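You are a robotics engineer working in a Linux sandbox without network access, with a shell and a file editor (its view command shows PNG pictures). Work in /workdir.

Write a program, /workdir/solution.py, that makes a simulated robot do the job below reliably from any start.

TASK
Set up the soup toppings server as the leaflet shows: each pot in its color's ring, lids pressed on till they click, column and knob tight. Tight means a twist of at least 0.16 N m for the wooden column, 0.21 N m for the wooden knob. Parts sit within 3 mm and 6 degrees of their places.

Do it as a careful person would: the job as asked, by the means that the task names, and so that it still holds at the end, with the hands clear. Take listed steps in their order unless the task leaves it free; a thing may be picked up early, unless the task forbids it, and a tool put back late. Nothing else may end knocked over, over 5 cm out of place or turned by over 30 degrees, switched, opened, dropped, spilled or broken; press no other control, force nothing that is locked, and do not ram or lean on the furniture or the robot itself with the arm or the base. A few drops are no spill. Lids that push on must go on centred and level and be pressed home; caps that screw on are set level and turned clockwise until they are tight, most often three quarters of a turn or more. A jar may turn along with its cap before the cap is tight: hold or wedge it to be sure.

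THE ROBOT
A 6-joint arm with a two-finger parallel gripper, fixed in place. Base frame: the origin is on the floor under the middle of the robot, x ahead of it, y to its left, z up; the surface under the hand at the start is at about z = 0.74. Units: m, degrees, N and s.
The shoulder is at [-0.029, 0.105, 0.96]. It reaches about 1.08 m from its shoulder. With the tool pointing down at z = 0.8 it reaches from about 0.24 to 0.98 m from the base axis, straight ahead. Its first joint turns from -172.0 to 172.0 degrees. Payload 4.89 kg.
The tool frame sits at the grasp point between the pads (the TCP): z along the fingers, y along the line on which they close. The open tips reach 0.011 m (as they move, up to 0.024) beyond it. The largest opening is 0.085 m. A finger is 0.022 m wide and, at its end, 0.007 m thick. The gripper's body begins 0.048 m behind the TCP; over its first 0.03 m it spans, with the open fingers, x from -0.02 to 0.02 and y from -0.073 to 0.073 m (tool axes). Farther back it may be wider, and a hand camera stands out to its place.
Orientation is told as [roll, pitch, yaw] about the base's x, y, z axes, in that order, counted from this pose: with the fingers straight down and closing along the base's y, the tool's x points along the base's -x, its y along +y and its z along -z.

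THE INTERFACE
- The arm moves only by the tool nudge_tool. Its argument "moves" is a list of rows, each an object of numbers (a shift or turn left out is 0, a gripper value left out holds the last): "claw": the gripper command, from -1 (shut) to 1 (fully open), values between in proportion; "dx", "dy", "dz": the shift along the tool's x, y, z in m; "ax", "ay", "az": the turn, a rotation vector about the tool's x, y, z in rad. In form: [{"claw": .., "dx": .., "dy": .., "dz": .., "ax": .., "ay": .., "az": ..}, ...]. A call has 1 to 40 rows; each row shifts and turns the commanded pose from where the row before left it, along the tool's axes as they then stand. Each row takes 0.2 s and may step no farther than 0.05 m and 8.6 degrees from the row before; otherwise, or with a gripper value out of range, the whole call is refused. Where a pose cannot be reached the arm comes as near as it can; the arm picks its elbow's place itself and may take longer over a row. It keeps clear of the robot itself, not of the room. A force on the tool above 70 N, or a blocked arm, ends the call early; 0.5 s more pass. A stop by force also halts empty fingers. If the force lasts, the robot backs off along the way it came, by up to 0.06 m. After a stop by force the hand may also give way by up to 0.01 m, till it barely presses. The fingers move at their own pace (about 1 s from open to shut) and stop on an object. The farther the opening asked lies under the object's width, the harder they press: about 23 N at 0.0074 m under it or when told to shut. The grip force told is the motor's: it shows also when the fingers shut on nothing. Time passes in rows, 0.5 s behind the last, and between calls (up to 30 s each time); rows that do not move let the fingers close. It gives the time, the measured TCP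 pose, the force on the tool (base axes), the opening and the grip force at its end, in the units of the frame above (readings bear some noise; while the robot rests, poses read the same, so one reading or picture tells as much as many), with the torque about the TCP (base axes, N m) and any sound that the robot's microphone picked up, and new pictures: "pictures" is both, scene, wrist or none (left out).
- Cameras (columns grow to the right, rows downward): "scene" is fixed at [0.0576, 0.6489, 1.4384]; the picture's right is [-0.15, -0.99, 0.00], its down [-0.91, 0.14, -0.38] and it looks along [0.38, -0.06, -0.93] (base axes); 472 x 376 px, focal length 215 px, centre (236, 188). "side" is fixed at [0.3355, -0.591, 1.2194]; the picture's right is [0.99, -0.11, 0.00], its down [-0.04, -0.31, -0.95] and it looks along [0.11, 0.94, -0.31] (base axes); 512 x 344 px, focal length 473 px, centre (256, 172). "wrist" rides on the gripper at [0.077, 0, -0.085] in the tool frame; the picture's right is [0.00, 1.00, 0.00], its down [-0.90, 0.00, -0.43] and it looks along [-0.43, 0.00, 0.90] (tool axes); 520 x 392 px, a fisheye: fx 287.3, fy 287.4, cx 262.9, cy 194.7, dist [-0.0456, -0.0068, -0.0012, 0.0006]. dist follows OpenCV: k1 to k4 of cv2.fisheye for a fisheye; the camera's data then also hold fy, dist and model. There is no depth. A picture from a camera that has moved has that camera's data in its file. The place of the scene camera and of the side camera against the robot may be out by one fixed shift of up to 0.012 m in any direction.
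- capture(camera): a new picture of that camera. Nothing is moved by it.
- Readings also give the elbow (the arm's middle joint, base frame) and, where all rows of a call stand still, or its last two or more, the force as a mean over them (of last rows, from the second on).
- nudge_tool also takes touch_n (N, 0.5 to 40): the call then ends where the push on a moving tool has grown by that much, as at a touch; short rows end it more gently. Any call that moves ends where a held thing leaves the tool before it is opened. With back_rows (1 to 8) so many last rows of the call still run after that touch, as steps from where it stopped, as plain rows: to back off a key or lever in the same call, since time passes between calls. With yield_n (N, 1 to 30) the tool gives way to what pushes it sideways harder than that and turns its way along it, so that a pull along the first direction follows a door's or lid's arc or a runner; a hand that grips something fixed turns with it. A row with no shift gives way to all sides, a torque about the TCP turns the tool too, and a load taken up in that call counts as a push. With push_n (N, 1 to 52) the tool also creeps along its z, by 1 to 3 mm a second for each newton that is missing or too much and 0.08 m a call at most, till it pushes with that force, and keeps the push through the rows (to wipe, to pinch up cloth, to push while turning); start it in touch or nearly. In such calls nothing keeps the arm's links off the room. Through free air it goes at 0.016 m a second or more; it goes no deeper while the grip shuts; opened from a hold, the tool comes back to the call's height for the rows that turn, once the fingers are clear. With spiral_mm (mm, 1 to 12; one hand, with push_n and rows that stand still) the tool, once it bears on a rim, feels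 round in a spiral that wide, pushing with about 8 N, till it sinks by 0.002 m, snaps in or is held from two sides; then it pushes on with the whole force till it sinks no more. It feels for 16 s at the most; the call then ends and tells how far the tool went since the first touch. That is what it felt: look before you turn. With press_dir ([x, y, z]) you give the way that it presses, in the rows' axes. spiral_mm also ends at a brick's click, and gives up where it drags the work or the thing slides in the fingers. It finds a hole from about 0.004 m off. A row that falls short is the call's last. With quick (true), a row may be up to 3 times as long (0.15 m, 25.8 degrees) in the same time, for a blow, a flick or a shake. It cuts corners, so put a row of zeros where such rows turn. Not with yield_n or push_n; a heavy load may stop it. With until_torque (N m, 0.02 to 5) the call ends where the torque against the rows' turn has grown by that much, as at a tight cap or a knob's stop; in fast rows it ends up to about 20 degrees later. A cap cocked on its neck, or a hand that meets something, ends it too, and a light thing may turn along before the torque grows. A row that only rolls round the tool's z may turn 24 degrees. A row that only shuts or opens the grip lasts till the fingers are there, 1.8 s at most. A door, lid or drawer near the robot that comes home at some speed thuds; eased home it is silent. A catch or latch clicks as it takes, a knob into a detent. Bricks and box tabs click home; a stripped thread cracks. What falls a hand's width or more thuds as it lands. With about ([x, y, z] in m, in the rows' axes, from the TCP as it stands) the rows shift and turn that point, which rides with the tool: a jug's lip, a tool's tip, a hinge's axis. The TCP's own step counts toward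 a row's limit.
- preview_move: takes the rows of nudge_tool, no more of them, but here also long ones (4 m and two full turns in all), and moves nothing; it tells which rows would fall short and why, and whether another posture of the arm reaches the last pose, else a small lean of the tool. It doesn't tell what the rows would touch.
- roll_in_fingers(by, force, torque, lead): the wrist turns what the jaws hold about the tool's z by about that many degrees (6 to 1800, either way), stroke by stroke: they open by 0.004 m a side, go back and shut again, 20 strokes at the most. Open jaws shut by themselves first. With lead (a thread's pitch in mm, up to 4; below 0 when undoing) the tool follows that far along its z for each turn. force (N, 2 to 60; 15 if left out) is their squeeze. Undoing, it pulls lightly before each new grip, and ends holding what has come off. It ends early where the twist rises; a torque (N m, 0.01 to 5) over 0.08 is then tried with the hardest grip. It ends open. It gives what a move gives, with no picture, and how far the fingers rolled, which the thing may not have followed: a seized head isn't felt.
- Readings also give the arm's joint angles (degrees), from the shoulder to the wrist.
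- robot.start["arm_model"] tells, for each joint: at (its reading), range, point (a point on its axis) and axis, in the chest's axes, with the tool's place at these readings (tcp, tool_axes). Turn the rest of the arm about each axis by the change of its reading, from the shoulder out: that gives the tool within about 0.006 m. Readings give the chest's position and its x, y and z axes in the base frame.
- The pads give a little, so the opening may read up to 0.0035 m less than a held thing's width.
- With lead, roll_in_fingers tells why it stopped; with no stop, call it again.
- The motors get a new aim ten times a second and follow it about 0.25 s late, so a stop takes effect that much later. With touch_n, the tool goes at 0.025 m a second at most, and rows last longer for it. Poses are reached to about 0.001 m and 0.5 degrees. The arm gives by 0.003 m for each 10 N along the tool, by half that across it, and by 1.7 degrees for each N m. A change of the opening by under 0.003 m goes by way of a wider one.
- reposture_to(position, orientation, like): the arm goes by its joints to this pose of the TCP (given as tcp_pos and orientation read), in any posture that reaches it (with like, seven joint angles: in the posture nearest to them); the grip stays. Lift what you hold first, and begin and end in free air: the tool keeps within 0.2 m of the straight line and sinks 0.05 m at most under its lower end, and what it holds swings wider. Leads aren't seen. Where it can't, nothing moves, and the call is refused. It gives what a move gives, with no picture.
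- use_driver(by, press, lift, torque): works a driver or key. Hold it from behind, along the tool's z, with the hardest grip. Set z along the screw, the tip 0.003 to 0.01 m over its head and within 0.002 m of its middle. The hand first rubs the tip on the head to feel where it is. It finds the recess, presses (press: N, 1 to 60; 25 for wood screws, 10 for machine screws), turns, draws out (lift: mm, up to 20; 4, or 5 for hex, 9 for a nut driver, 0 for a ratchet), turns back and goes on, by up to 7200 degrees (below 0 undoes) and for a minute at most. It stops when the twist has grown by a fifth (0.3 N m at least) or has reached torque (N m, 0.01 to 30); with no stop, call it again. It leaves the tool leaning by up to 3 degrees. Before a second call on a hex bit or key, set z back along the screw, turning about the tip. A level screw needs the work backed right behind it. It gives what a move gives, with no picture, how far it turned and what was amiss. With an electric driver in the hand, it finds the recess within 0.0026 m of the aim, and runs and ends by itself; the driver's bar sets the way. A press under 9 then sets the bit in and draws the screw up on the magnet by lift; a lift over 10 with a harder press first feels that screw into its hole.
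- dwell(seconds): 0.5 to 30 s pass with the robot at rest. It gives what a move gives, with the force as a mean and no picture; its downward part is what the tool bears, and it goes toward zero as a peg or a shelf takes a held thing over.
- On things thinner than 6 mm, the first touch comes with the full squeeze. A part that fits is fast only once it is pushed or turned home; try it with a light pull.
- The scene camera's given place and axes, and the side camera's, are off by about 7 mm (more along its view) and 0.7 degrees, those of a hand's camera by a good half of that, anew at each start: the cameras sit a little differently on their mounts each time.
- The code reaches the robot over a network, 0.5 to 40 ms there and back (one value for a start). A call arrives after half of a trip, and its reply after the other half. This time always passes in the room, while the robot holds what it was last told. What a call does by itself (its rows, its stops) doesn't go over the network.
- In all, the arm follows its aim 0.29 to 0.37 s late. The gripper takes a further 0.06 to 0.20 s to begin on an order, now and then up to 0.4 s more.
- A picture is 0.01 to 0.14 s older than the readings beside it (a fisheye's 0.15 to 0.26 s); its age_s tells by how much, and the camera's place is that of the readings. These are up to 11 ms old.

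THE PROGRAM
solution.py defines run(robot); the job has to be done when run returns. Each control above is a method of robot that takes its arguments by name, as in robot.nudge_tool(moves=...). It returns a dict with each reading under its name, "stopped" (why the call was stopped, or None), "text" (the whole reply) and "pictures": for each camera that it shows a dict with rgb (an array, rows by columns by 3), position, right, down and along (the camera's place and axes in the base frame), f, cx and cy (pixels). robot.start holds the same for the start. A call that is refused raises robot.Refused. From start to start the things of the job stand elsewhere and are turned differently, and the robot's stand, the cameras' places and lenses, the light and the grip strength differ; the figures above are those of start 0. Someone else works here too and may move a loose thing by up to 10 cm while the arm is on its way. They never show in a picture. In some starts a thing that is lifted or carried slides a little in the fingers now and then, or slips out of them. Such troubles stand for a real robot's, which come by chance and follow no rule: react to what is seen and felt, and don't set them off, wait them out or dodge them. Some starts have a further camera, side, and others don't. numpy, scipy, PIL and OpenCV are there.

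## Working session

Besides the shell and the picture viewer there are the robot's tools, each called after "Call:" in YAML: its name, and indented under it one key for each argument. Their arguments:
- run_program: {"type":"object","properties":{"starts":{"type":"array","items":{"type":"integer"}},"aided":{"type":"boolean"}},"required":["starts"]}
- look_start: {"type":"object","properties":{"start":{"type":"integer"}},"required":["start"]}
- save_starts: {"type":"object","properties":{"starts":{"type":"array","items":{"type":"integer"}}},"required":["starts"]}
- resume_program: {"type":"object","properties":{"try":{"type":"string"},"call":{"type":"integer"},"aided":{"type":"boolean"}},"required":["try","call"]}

Start 0 reads:
t: 0.0
tcp_pos: [0.2624, 0.347, 1.0566]
orientation: [0.0, 0.1, 0.0]
force: [-0.6, 0.2, 0.8]
ft_torque: [0.04, -0.02, -0.01]
gripper_width: 0.085
grasp_force: 0.0
joint angles: [40.2, -14.5, 0.0, 115.2, 100.6, 90.0, 40.2]
elbow: [-0.0251, -0.0626, 1.3689]
chest position: [0.0002, -0.0001, 0.9601]
chest axes: [[1.0, 0.0002, 0.0], [-0.0002, 1.0, 0.0], [0.0, 0.0, 1.0]]
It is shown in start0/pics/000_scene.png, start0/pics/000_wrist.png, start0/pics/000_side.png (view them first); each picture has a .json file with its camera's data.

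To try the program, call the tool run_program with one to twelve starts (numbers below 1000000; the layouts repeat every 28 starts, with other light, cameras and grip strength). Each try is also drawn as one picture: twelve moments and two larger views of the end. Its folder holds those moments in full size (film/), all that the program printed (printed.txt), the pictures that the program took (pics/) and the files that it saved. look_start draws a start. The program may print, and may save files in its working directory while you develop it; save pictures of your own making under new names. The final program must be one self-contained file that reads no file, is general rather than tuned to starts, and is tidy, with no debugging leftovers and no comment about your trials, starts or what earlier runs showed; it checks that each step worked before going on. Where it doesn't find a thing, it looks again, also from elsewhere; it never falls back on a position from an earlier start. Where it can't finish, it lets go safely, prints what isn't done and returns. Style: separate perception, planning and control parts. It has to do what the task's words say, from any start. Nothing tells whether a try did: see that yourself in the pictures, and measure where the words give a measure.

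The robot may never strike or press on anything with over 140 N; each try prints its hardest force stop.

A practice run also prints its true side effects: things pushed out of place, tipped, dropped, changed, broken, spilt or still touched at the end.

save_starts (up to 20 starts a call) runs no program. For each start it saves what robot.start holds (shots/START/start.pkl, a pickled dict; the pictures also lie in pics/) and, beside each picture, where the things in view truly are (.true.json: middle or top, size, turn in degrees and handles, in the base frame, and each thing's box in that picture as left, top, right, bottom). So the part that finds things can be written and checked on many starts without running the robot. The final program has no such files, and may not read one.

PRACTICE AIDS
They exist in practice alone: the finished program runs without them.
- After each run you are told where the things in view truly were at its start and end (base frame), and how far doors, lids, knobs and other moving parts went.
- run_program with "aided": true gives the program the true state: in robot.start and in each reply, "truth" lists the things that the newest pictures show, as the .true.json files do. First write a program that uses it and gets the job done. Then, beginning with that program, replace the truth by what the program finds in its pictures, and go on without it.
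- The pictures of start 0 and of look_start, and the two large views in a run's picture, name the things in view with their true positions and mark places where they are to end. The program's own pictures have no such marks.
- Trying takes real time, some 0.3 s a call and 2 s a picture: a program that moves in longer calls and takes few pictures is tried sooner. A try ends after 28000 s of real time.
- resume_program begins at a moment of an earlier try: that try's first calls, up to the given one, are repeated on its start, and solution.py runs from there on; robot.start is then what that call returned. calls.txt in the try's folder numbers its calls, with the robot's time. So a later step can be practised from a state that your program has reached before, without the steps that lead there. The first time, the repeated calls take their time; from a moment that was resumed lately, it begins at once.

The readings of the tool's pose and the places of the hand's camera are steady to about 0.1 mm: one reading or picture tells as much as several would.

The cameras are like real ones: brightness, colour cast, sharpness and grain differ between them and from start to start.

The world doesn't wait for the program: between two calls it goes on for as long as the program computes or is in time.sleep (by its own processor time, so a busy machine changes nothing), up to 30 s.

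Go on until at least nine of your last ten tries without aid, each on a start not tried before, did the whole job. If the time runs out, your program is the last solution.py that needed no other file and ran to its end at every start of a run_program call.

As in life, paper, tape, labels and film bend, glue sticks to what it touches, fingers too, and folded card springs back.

```bash
cd /workdir; ls -laR . | head -50; cat start0/pics/*.json; nproc; free -g; python3 -c "import cv2, scipy, numpy; print(cv2.__version__, scipy.__version__, numpy.__version__)"; pip list 2>/dev/null
```

```text
.:
total 16
drwxr-xr-x  4 agent agent 4096 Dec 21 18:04 .
drwxr-xr-x 22 root  root  4096 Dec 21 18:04 ..
drwxr-xr-x  2 agent agent 4096 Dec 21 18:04 pics
drwxr-xr-x  3 agent agent 4096 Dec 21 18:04 start0

./pics:
total 8
drwxr-xr-x 2 agent agent 4096 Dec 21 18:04 .
drwxr-xr-x 4 agent agent 4096 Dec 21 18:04 ..

./start0:
total 12
drwxr-xr-x 3 agent agent 4096 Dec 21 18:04 .
drwxr-xr-x 4 agent agent 4096 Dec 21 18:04 ..
drwxr-xr-x 2 agent agent 4096 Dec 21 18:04 pics

./start0/pics:
total 840
drwxr-xr-x 2 agent agent   4096 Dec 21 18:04 .
drwxr-xr-x 3 agent agent   4096 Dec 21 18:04 ..
-rw-r--r-- 1 agent agent    199 Jan  1  1970 000_scene.json
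-rw-r--r-- 1 agent agent 272131 Jan  1  1970 000_scene.png
-rw-r--r-- 1 agent agent    198 Jan  1  1970 000_side.json
-rw-r--r-- 1 agent agent 247257 Jan  1  1970 000_side.png
-rw-r--r-- 1 agent agent    273 Jan  1  1970 000_wrist.json
-rw-r--r-- 1 agent agent 314530 Jan  1  1970 000_wrist.png
{"position": [0.0576, 0.6489, 1.4384], "right": [-0.1523, -0.9883, 0.0], "down": [-0.9144, 0.1409, -0.3796], "along": [0.3751, -0.0578, -0.9252], "f": 214.6, "cx": 236.0, "cy": 188.0, "age_s": 0.048}{"position": [0.3355, -0.591, 1.2194], "right": [0.9935, -0.1138, 0.0], "down": [-0.0354, -0.3088, -0.9505], "along": [0.1082, 0.9443, -0.3108], "f": 472.6, "cx": 256.0, "cy": 172.0, "age_s": 0.017}{"position": [0.1856, 0.3471, 1.1411], "right": [-0.0011, 1.0, 0.0002], "down": [0.9034, 0.0008, 0.4287], "along": [0.4287, 0.0006, -0.9034], "f": 287.3, "cx": 262.9, "cy": 194.7, "fy": 287.4, "dist": [-0.0456, -0.0068, -0.0012, 0.0006], "model": "fisheye", "age_s": 0.187}2
               total        used        free      shared  buff/cache   available
Mem:               3           0           3           0           0           3
Swap:              0           0           0
4.12.0 1.16.1 2.3.5
```

View /workdir/start0/pics/000_scene.png

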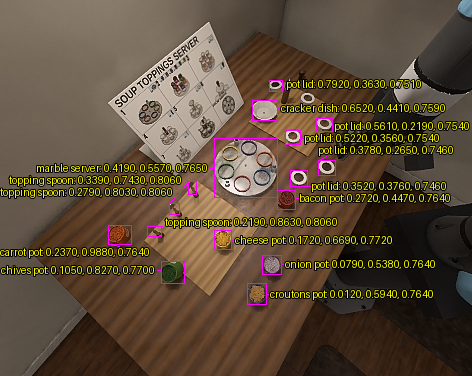

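View /workdir/start0/pics/000_wrist.png

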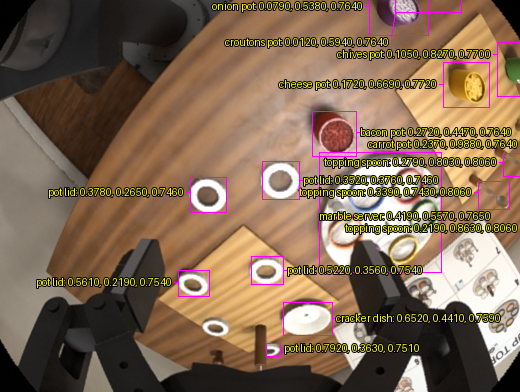

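View /workdir/start0/pics/000_side.png

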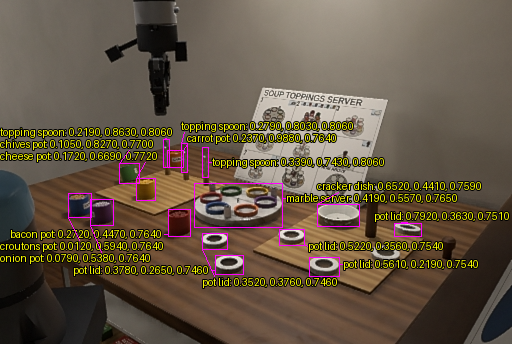

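Call:
save_starts:
  starts: [0,1,2,3,4,5,6,7,8,9,10,11,12,13]

```text
shots/0: start.pkl, pics/000_scene.true.json, pics/000_wrist.true.json, pics/000_side.true.json
shots/1: start.pkl, pics/000_scene.true.json, pics/000_wrist.true.json, pics/000_side.true.json
shots/2: start.pkl, pics/000_scene.true.json, pics/000_wrist.true.json, pics/000_side.true.json
shots/3: start.pkl, pics/000_scene.true.json, pics/000_wrist.true.json, pics/000_side.true.json
shots/4: start.pkl, pics/000_scene.true.json, pics/000_wrist.true.json, pics/000_side.true.json
shots/5: start.pkl, pics/000_scene.true.json, pics/000_wrist.true.json, pics/000_side.true.json
shots/6: start.pkl, pics/000_scene.true.json, pics/000_wrist.true.json, pics/000_side.true.json
shots/7: start.pkl, pics/000_scene.true.json, pics/000_wrist.true.json, pics/000_side.true.json
shots/8: start.pkl, pics/000_scene.true.json, pics/000_wrist.true.json, pics/000_side.true.json
shots/9: start.pkl, pics/000_scene.true.json, pics/000_wrist.true.json, pics/000_side.true.json
shots/10: start.pkl, pics/000_scene.true.json, pics/000_wrist.true.json, pics/000_side.true.json
shots/11: start.pkl, pics/000_scene.true.json, pics/000_wrist.true.json, pics/000_side.true.json
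shots/12: start.pkl, pics/000_scene.true.json, pics/000_wrist.true.json, pics/000_side.true.json
shots/13: start.pkl, pics/000_scene.true.json, pics/000_wrist.true.json, pics/000_side.true.json
```

```bash
cd /workdir; ls -R shots/0; cat shots/0/pics/000_scene.true.json; echo; python3 -c "
import pickle
d=pickle.load(open('shots/0/start.pkl','rb'))
for k,v in d.items():
    if k=='pictures':
        for c,p in v.items(): print(c,{a:(b if a!='rgb' else b.shape) for a,b in p.items()})
    else: print(k,repr(v))
"
```

```text
shots/0:
pics
start.pkl

shots/0/pics:
000_scene.json
000_scene.png
000_scene.true.json
000_side.json
000_side.png
000_side.true.json
000_wrist.json
000_wrist.png
000_wrist.true.json
{"time_s": 0.0, "things": [{"name": "marble server", "centre": [0.419, 0.557, 0.765], "size": [0.226, 0.226, 0.05], "yaw": 41.0, "tilt": 0, "foot_top_z": [0.74, 0.79], "box": [214, 138, 277, 197]}, {"name": "cheese pot", "centre": [0.172, 0.669, 0.772], "size": [0.05, 0.05, 0.048], "yaw": 142.0, "tilt": 0, "foot_top_z": [0.748, 0.796], "box": [214, 230, 231, 249]}, {"name": "chives pot", "centre": [0.105, 0.827, 0.77], "size": [0.05, 0.05, 0.048], "yaw": 116.0, "tilt": 18, "foot_top_z": [0.738, 0.803], "box": [161, 261, 184, 283]}, {"name": "bacon pot", "centre": [0.272, 0.447, 0.764], "size": [0.05, 0.05, 0.048], "yaw": 160.0, "tilt": 0, "foot_top_z": [0.74, 0.788], "box": [277, 190, 295, 209]}, {"name": "croutons pot", "centre": [0.012, 0.594, 0.764], "size": [0.05, 0.05, 0.048], "yaw": 95.0, "tilt": 0, "foot_top_z": [0.74, 0.788], "box": [247, 283, 266, 304]}, {"name": "carrot pot", "centre": [0.237, 0.988, 0.764], "size": [0.05, 0.05, 0.048], "yaw": 36.0, "tilt": 0, "foot_top_z": [0.74, 0.788], "box": [108, 225, 131, 244]}, {"name": "onion pot", "centre": [0.079, 0.538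, 0.764], "size": [0.05, 0.05, 0.048], "yaw": -89.0, "tilt": 0, "foot_top_z": [0.74, 0.788], "box": [262, 255, 281, 274]}, {"name": "topping spoon", "centre": [0.219, 0.863, 0.806], "size": [0.023, 0.009, 0.115], "yaw": -45.0, "tilt": 0, "foot_top_z": [0.748, 0.863], "box": [147, 226, 161, 236]}, {"name": "topping spoon", "centre": [0.279, 0.803, 0.806], "size": [0.023, 0.009, 0.115], "yaw": -45.0, "tilt": 0, "foot_top_z": [0.748, 0.863], "box": [169, 203, 179, 214]}, {"name": "topping spoon", "centre": [0.339, 0.743, 0.806], "size": [0.023, 0.009, 0.115], "yaw": -45.0, "tilt": 0, "foot_top_z": [0.748, 0.863], "box": [188, 181, 196, 194]}, {"name": "cracker dish", "centre": [0.652, 0.441, 0.759], "size": [0.099, 0.097, 0.022], "yaw": 150.0, "tilt": 0, "foot_top_z": [0.748, 0.77], "box": [252, 100, 277, 120]}, {"name": "pot lid", "centre": [0.378, 0.265, 0.746], "size": [0.059, 0.059, 0.012], "yaw": 154.0, "tilt": 0, "foot_top_z": [0.74, 0.751], "box": [318, 160, 335, 175]}, {"name": "pot lid", "centre": [0.352, 0.376, 0.746], "size": [0.059, 0.059, 0.012], "yaw": -63.0, "tilt": 0, "foot_top_z": [0.74, 0.751], "box": [290, 170, 307, 186]}, {"name": "pot lid", "centre": [0.561, 0.219, 0.754], "size": [0.059, 0.059, 0.012], "yaw": -119.0, "tilt": 0, "foot_top_z": [0.748, 0.759], "box": [316, 118, 332, 131]}, {"name": "pot lid", "centre": [0.522, 0.356, 0.754], "size": [0.059, 0.059, 0.012], "yaw": 50.0, "tilt": 0, "foot_top_z": [0.748, 0.759], "box": [285, 130, 300, 144]}, {"name": "pot lid", "centre": [0.792, 0.363, 0.751], "size": [0.059, 0.059, 0.012], "yaw": 43.0, "tilt": 10, "foot_top_z": [0.74, 0.762], "box": [269, 80, 282, 91]}]}
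stopped None
text 't: 0.0\ntcp_pos: [0.2624, 0.347, 1.0566]\norientation: [0.0, 0.1, 0.0]\nforce: [-0.6, 0.2, 0.8]\nft_torque: [0.04, -0.02, -0.01]\ngripper_width: 0.085\ngrasp_force: 0.0\njoint angles: [40.2, -14.5, 0.0, 115.2, 100.6, 90.0, 40.2]\nelbow: [-0.0251, -0.0626, 1.3689]\nchest position: [0.0002, -0.0001, 0.9601]\nchest axes: [[1.0, 0.0002, 0.0], [-0.0002, 1.0, 0.0], [0.0, 0.0, 1.0]]'
t 0.0
tcp_pos [0.2624, 0.347, 1.0566]
orientation [0.0, 0.1, 0.0]
force [-0.6, 0.2, 0.8]
ft_torque [0.04, -0.02, -0.01]
gripper_width 0.085
grasp_force 0.0
joint angles [40.2, -14.5, 0.0, 115.2, 100.6, 90.0, 40.2]
elbow [-0.0251, -0.0626, 1.3689]
chest position [0.0002, -0.0001, 0.9601]
chest axes [[1.0, 0.0002, 0.0], [-0.0002, 1.0, 0.0], [0.0, 0.0, 1.0]]
scene {'position': array([0.0576, 0.6489, 1.4384]), 'right': array([-0.1523, -0.9883,  0.    ]), 'down': array([-0.9144,  0.1409, -0.3796]), 'along': array([ 0.3751, -0.0578, -0.9252]), 'f': 214.6, 'cx': 236.0, 'cy': 188.0, 'age_s': 0.048, 'rgb': (376, 472, 3)}
wrist {'position': array([0.1856, 0.3471, 1.1411]), 'right': array([-1.1e-03,  1.0e+00,  2.0e-04]), 'down': array([9.034e-01, 8.000e-04, 4.287e-01]), 'along': array([ 4.287e-01,  6.000e-04, -9.034e-01]), 'f': 287.3, 'cx': 262.9, 'cy': 194.7, 'fy': 287.4, 'dist': array([-0.0456, -0.0068, -0.0012,  0.0006]), 'model': 'fisheye', 'age_s': 0.187, 'rgb': (392, 520, 3)}
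side {'position': array([ 0.3355, -0.591 ,  1.2194]), 'right': array([ 0.9935, -0.1138,  0.    ]), 'down': array([-0.0354, -0.3088, -0.9505]), 'along': array([ 0.1082,  0.9443, -0.3108]), 'f': 472.6, 'cx': 256.0, 'cy': 172.0, 'age_s': 0.017, 'rgb': (344, 512, 3)}
arm_model {'at': [40.23, -14.47, 0.0, 115.15, 100.6, 89.96, 40.2], 'range': [[-170.0, 170.0], [-95.0, 112.0], [0.0, 0.0], [2.0, 164.0], [-66.0, 273.0], [-170.0, 170.0], [-175.0, 175.0]], 'point': [[0.06, 0.0, 0.0], [-0.0291, 0.1054, 0.0], [-0.0291, 0.1054, 0.0], [-0.0256, -0.0632, 0.4115], [0.2685, 0.1856, 0.3388], [0.1865, 0.2825, 0.3388], [0.2627, 0.3471, 0.2387]], 'axis': [[0.0, 0.0, 1.0], [-0.6459, 0.7634, 0.0], [0.0, 0.0, 0.0], [-0.6459, 0.7634, 0.0], [0.6459, -0.7634, 0.0], [-0.7634, -0.6459, 0.0016], [-0.0016, -0.0005, -1.0]], 'slides': [False, False, False, False, False, False, False], 'tcp': [0.2624, 0.347, 0.0966], 'tool_axes': [[-1.0, -0.0005, 0.0016], [-0.0005, 1.0, -0.0005], [-0.0016, -0.0005, -1.0]]}
```

Call:
save_starts:
  starts: [14,15,16,17,18,19,20,21,22,23,24,25,26,27]

```text
shots/14: start.pkl, pics/000_scene.true.json, pics/000_wrist.true.json, pics/000_side.true.json
shots/15: start.pkl, pics/000_scene.true.json, pics/000_wrist.true.json, pics/000_side.true.json
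shots/16: start.pkl, pics/000_scene.true.json, pics/000_wrist.true.json, pics/000_side.true.json
shots/17: start.pkl, pics/000_scene.true.json, pics/000_wrist.true.json, pics/000_side.true.json
shots/18: start.pkl, pics/000_scene.true.json, pics/000_wrist.true.json, pics/000_side.true.json
shots/19: start.pkl, pics/000_scene.true.json, pics/000_wrist.true.json, pics/000_side.true.json
shots/20: start.pkl, pics/000_scene.true.json, pics/000_wrist.true.json, pics/000_side.true.json
shots/21: start.pkl, pics/000_scene.true.json, pics/000_wrist.true.json, pics/000_side.true.json
shots/22: start.pkl, pics/000_scene.true.json, pics/000_wrist.true.json, pics/000_side.true.json
shots/23: start.pkl, pics/000_scene.true.json, pics/000_wrist.true.json, pics/000_side.true.json
shots/24: start.pkl, pics/000_scene.true.json, pics/000_wrist.true.json, pics/000_side.true.json
shots/25: start.pkl, pics/000_scene.true.json, pics/000_wrist.true.json, pics/000_side.true.json
shots/26: start.pkl, pics/000_scene.true.json, pics/000_wrist.true.json, pics/000_side.true.json
shots/27: start.pkl, pics/000_scene.true.json, pics/000_wrist.true.json, pics/000_side.true.json
```

```bash
cd /workdir; mkdir -p v; cat > /tmp/m.py <<'E'
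import pickle,cv2,numpy as np,json
ims=[]
for s in range(28):
    d=pickle.load(open(f'shots/{s}/start.pkl','rb'))
    p=d['pictures']
    print(s,d['tcp_pos'],d['orientation'],d['joint angles'],list(p), p['scene']['position'],p['scene']['along'],p['scene']['f'],p['scene']['rgb'].shape,p['wrist']['f'],p['wrist']['rgb'].shape)
    im=p['scene']['rgb'][:,:,::-1].copy()
    im=cv2.resize(im,(472,376))
    cv2.putText(im,str(s),(5,20),0,0.7,(0,255,255),2)
    ims.append(im)
for k in range(3):
    a=ims[k*12:k*12+12]
    while len(a)<12:a.append(np.zeros_like(a[0]))
    cv2.imwrite(f'v/scenes{k}.png',np.vstack([np.hstack(a[i*4:i*4+4]) for i in range(3)]))
d=pickle.load(open(f'shots/0/start.pkl','rb'))
for c in ['scene','side','wrist']:
    cv2.imwrite(f'v/s0_{c}.png',cv2.resize(d['pictures'][c]['rgb'][:,:,::-1],None,fx=3,fy=3,interpolation=cv2.INTER_CUBIC))
E
python3 /tmp/m.py
```

```text
0 [0.2624, 0.347, 1.0566] [0.0, 0.1, 0.0] [40.2, -14.5, 0.0, 115.2, 100.6, 90.0, 40.2] ['scene', 'wrist', 'side'] [0.0576 0.6489 1.4384] [ 0.3751 -0.0578 -0.9252] 214.6 (376, 472, 3) 287.3 (392, 520, 3)
1 [0.5323, 0.1755, 1.0781] [0.0, 0.0, 0.0] [4.9, -0.1, 0.0, 99.6, 99.5, 90.0, 4.9] ['scene', 'wrist', 'side'] [0.061  0.4995 1.4401] [ 0.5458 -0.0234 -0.8376] 215.3 (376, 472, 3) 287.3 (392, 520, 3)
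2 [0.5322, 0.1757, 1.0297] [0.0, 0.0, 0.0] [5.0, 1.4, 0.0, 105.3, 106.7, 90.0, 5.0] ['scene', 'wrist', 'side'] [0.0594 0.5045 1.2797] [ 0.465   0.2219 -0.857 ] 158.2 (376, 472, 3) 287.3 (392, 520, 3)
3 [0.5278, 0.1292, 1.078] [0.0, 0.0, 0.0] [-0.6, -2.7, 0.0, 102.2, 99.5, 90.0, -0.6] ['scene', 'wrist', 'side'] [0.0604 0.5018 1.4397] [ 0.5121  0.0889 -0.8543] 193.1 (376, 472, 3) 287.3 (392, 520, 3)
4 [0.5227, 0.2011, 1.0087] [0.1, 0.0, 0.0] [8.1, 2.5, 0.0, 107.5, 110.0, 89.9, 8.0] ['scene', 'wrist', 'side'] [0.0556 0.6437 1.4387] [ 0.2804 -0.3126 -0.9076] 171.5 (376, 472, 3) 287.3 (392, 520, 3)
5 [0.5514, 0.0994, 1.0534] [0.0, 0.0, 0.0] [-4.1, 0.2, 0.0, 103.0, 103.2, 90.0, -4.0] ['scene', 'wrist', 'side'] [0.0596 0.6498 1.2793] [ 0.4761 -0.0104 -0.8793] 158.2 (376, 472, 3) 287.3 (392, 520, 3)
6 [0.3884, 0.3448, 0.9912] [0.0, 0.0, 0.0] [30.0, -0.6, 0.0, 113.4, 112.8, 90.0, 30.0] ['scene', 'wrist', 'side'] [0.2254 0.6508 1.4376] [ 0.2679  0.0361 -0.9628] 184.3 (376, 472, 3) 287.3 (392, 520, 3)
7 [0.3147, 0.3708, 1.0211] [0.0, 0.0, 0.1] [38.2, -5.9, 0.0, 113.7, 107.8, 90.0, 38.1] ['scene', 'wrist', 'side'] [0.3995 0.6471 1.437 ] [-0.0225 -0.144  -0.9893] 199.4 (376, 472, 3) 287.3 (392, 520, 3)
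8 [0.5524, 0.1279, 1.0199] [0.0, 0.0, 0.0] [-0.7, 2.5, 0.0, 105.7, 108.2, 90.0, -0.7] ['scene', 'wrist', 'side'] [0.0609 0.5043 1.4405] [ 0.5395  0.2092 -0.8156] 186.9 (376, 472, 3) 287.3 (392, 520, 3)
9 [0.3912, 0.4909, 0.9889] [0.0, 0.0, 0.1] [42.9, 15.0, 0.0, 95.8, 110.8, 90.0, 42.8] ['scene', 'wrist', 'side'] [0.4011 0.6483 1.4369] [ 0.0543 -0.084  -0.995 ] 190.5 (376, 472, 3) 287.3 (392, 520, 3)
10 [0.4983, 0.2567, 0.9925] [0.0, 0.0, 0.0] [15.1, 3.7, 0.0, 108.7, 112.4, 90.0, 15.1] ['scene', 'wrist', 'side'] [0.061  0.6522 1.4402] [ 0.5471  0.1126 -0.8295] 224.4 (376, 472, 3) 287.3 (392, 520, 3)
11 [0.5255, 0.1949, 0.9932] [0.0, 0.0, 0.0] [7.3, 3.2, 0.0, 109.1, 112.4, 90.0, 7.3] ['scene', 'wrist', 'side'] [0.0589 0.5027 1.2791] [ 0.4412  0.1332 -0.8875] 167.9 (376, 472, 3) 287.3 (392, 520, 3)
12 [0.2235, 0.6, 1.013] [0.0, 0.0, 0.0] [62.3, 17.9, 0.0, 88.2, 106.2, 90.0, 62.3] ['scene', 'wrist', 'side'] [0.053  0.5017 1.2771] [ 0.1455  0.0886 -0.9854] 158.2 (376, 472, 3) 287.3 (392, 520, 3)
13 [0.5328, 0.0834, 1.0478] [0.0, 0.0, 0.0] [-6.2, -2.6, 0.0, 106.6, 104.0, 90.0, -6.2] ['scene', 'wrist', 'side'] [0.2206 0.4965 1.4372] [ 0.0268 -0.1742 -0.9843] 158.2 (376, 472, 3) 287.3 (392, 520, 3)
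14 [0.3976, 0.246, 1.0485] [0.0, 0.0, 0.0] [17.4, -11.8, 0.0, 114.4, 102.6, 90.0, 17.4] ['scene', 'wrist', 'side'] [0.2259 0.505  1.4384] [ 0.2962  0.2523 -0.9212] 176.9 (376, 472, 3) 287.3 (392, 520, 3)
15 [0.6201, -0.0469, 1.087] [0.0, 0.0, 0.0] [-18.6, 7.7, 0.0, 89.9, 97.7, 90.0, -18.6] ['scene', 'wrist', 'side'] [0.0589 0.6442 1.4398] [ 0.4379 -0.2876 -0.8518] 158.2 (376, 472, 3) 287.3 (392, 520, 3)
16 [0.3045, 0.4397, 1.0851] [0.0, 0.0, 0.0] [45.5, -0.4, 0.0, 98.9, 98.5, 90.0, 45.5] ['scene', 'wrist', 'side'] [ 0.0603 -0.4864  1.4462] [ 0.5097  0.6748 -0.5337] 198.9 (376, 472, 3) 287.3 (392, 520, 3)
17 [0.3971, 0.4378, 1.0557] [0.0, 0.0, 0.0] [38.3, 7.2, 0.0, 95.2, 102.4, 90.0, 38.3] ['scene', 'wrist', 'side'] [0.0529 0.5043 1.2775] [ 0.1422  0.2141 -0.9664] 158.2 (376, 472, 3) 287.3 (392, 520, 3)
18 [0.188, 0.5403, 1.0906] [0.0, 0.0, 0.0] [62.7, 6.7, 0.0, 90.5, 97.2, 90.0, 62.7] ['scene', 'wrist', 'side'] [0.3994 0.6494 1.4369] [-0.0298 -0.0284 -0.9992] 158.2 (376, 472, 3) 287.3 (392, 520, 3)
19 [0.5321, 0.2566, 1.0396] [0.0, 0.0, 0.0] [14.1, 5.6, 0.0, 99.4, 105.1, 90.0, 14.1] ['scene', 'wrist', 'side'] [ 0.4053 -0.4869  1.2826] [ 0.2639  0.6489 -0.7136] 192.3 (376, 472, 3) 287.3 (392, 520, 3)
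20 [0.5473, 0.0636, 1.0636] [0.0, 0.0, 0.0] [-8.4, -1.5, 0.0, 103.2, 101.7, 90.0, -8.4] ['scene', 'wrist', 'side'] [0.4015 0.4957 1.4374] [ 0.0734 -0.2109 -0.9747] 158.2 (376, 472, 3) 287.3 (392, 520, 3)
21 [0.3824, 0.2168, 1.0663] [0.0, -0.1, 0.0] [13.7, -16.9, 0.0, 115.4, 98.7, 90.0, 13.7] ['scene', 'wrist', 'side'] [0.0593 0.6443 1.4401] [ 0.4623 -0.2842 -0.84  ] 217.3 (376, 472, 3) 287.3 (392, 520, 3)
22 [0.2438, 0.4509, 1.0838] [0.0, 0.0, 0.0] [51.8, -2.6, 0.0, 101.2, 98.6, 90.0, 51.8] ['scene', 'wrist', 'side'] [0.3994 0.647  1.4371] [-0.0307 -0.1487 -0.9884] 189.6 (376, 472, 3) 287.3 (392, 520, 3)
23 [0.448, 0.4397, 0.998] [0.0, 0.0, 0.0] [35.3, 13.9, 0.0, 95.9, 109.8, 90.0, 35.3] ['scene', 'wrist', 'side'] [0.0569 0.6491 1.278 ] [ 0.3452 -0.0461 -0.9374] 158.2 (376, 472, 3) 287.3 (392, 520, 3)
24 [0.4406, 0.2699, 0.9962] [0.0, 0.0, 0.0] [18.7, -2.3, 0.0, 114.2, 111.9, 90.0, 18.7] ['scene', 'wrist', 'side'] [0.0569 0.6423 1.2797] [ 0.3377 -0.3832 -0.8597] 158.2 (376, 472, 3) 287.3 (392, 520, 3)
25 [0.095, 0.4628, 1.0481] [0.0, 0.0, 0.0] [68.9, -4.9, 0.0, 108.7, 103.8, 90.0, 68.9] ['scene', 'wrist', 'side'] [0.3973 0.4989 1.437 ] [-0.1304 -0.0533 -0.99  ] 173.6 (376, 472, 3) 287.3 (392, 520, 3)
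26 [0.1649, 0.6049, 1.0559] [0.0, 0.0, 0.0] [67.5, 15.5, 0.0, 85.0, 100.5, 90.0, 67.5] ['scene', 'wrist', 'side'] [ 0.0539 -0.4856  1.443 ] [ 0.1929  0.7148 -0.6722] 202.7 (376, 472, 3) 287.3 (392, 520, 3)
27 [0.6245, -0.0795, 1.0362] [0.0, 0.0, 0.0] [-21.6, 10.2, 0.0, 94.6, 104.8, 90.0, -21.7] ['scene', 'wrist', 'side'] [0.0596 0.4967 1.4396] [ 0.4746 -0.1641 -0.8648] 176.7 (376, 472, 3) 287.3 (392, 520, 3)
```

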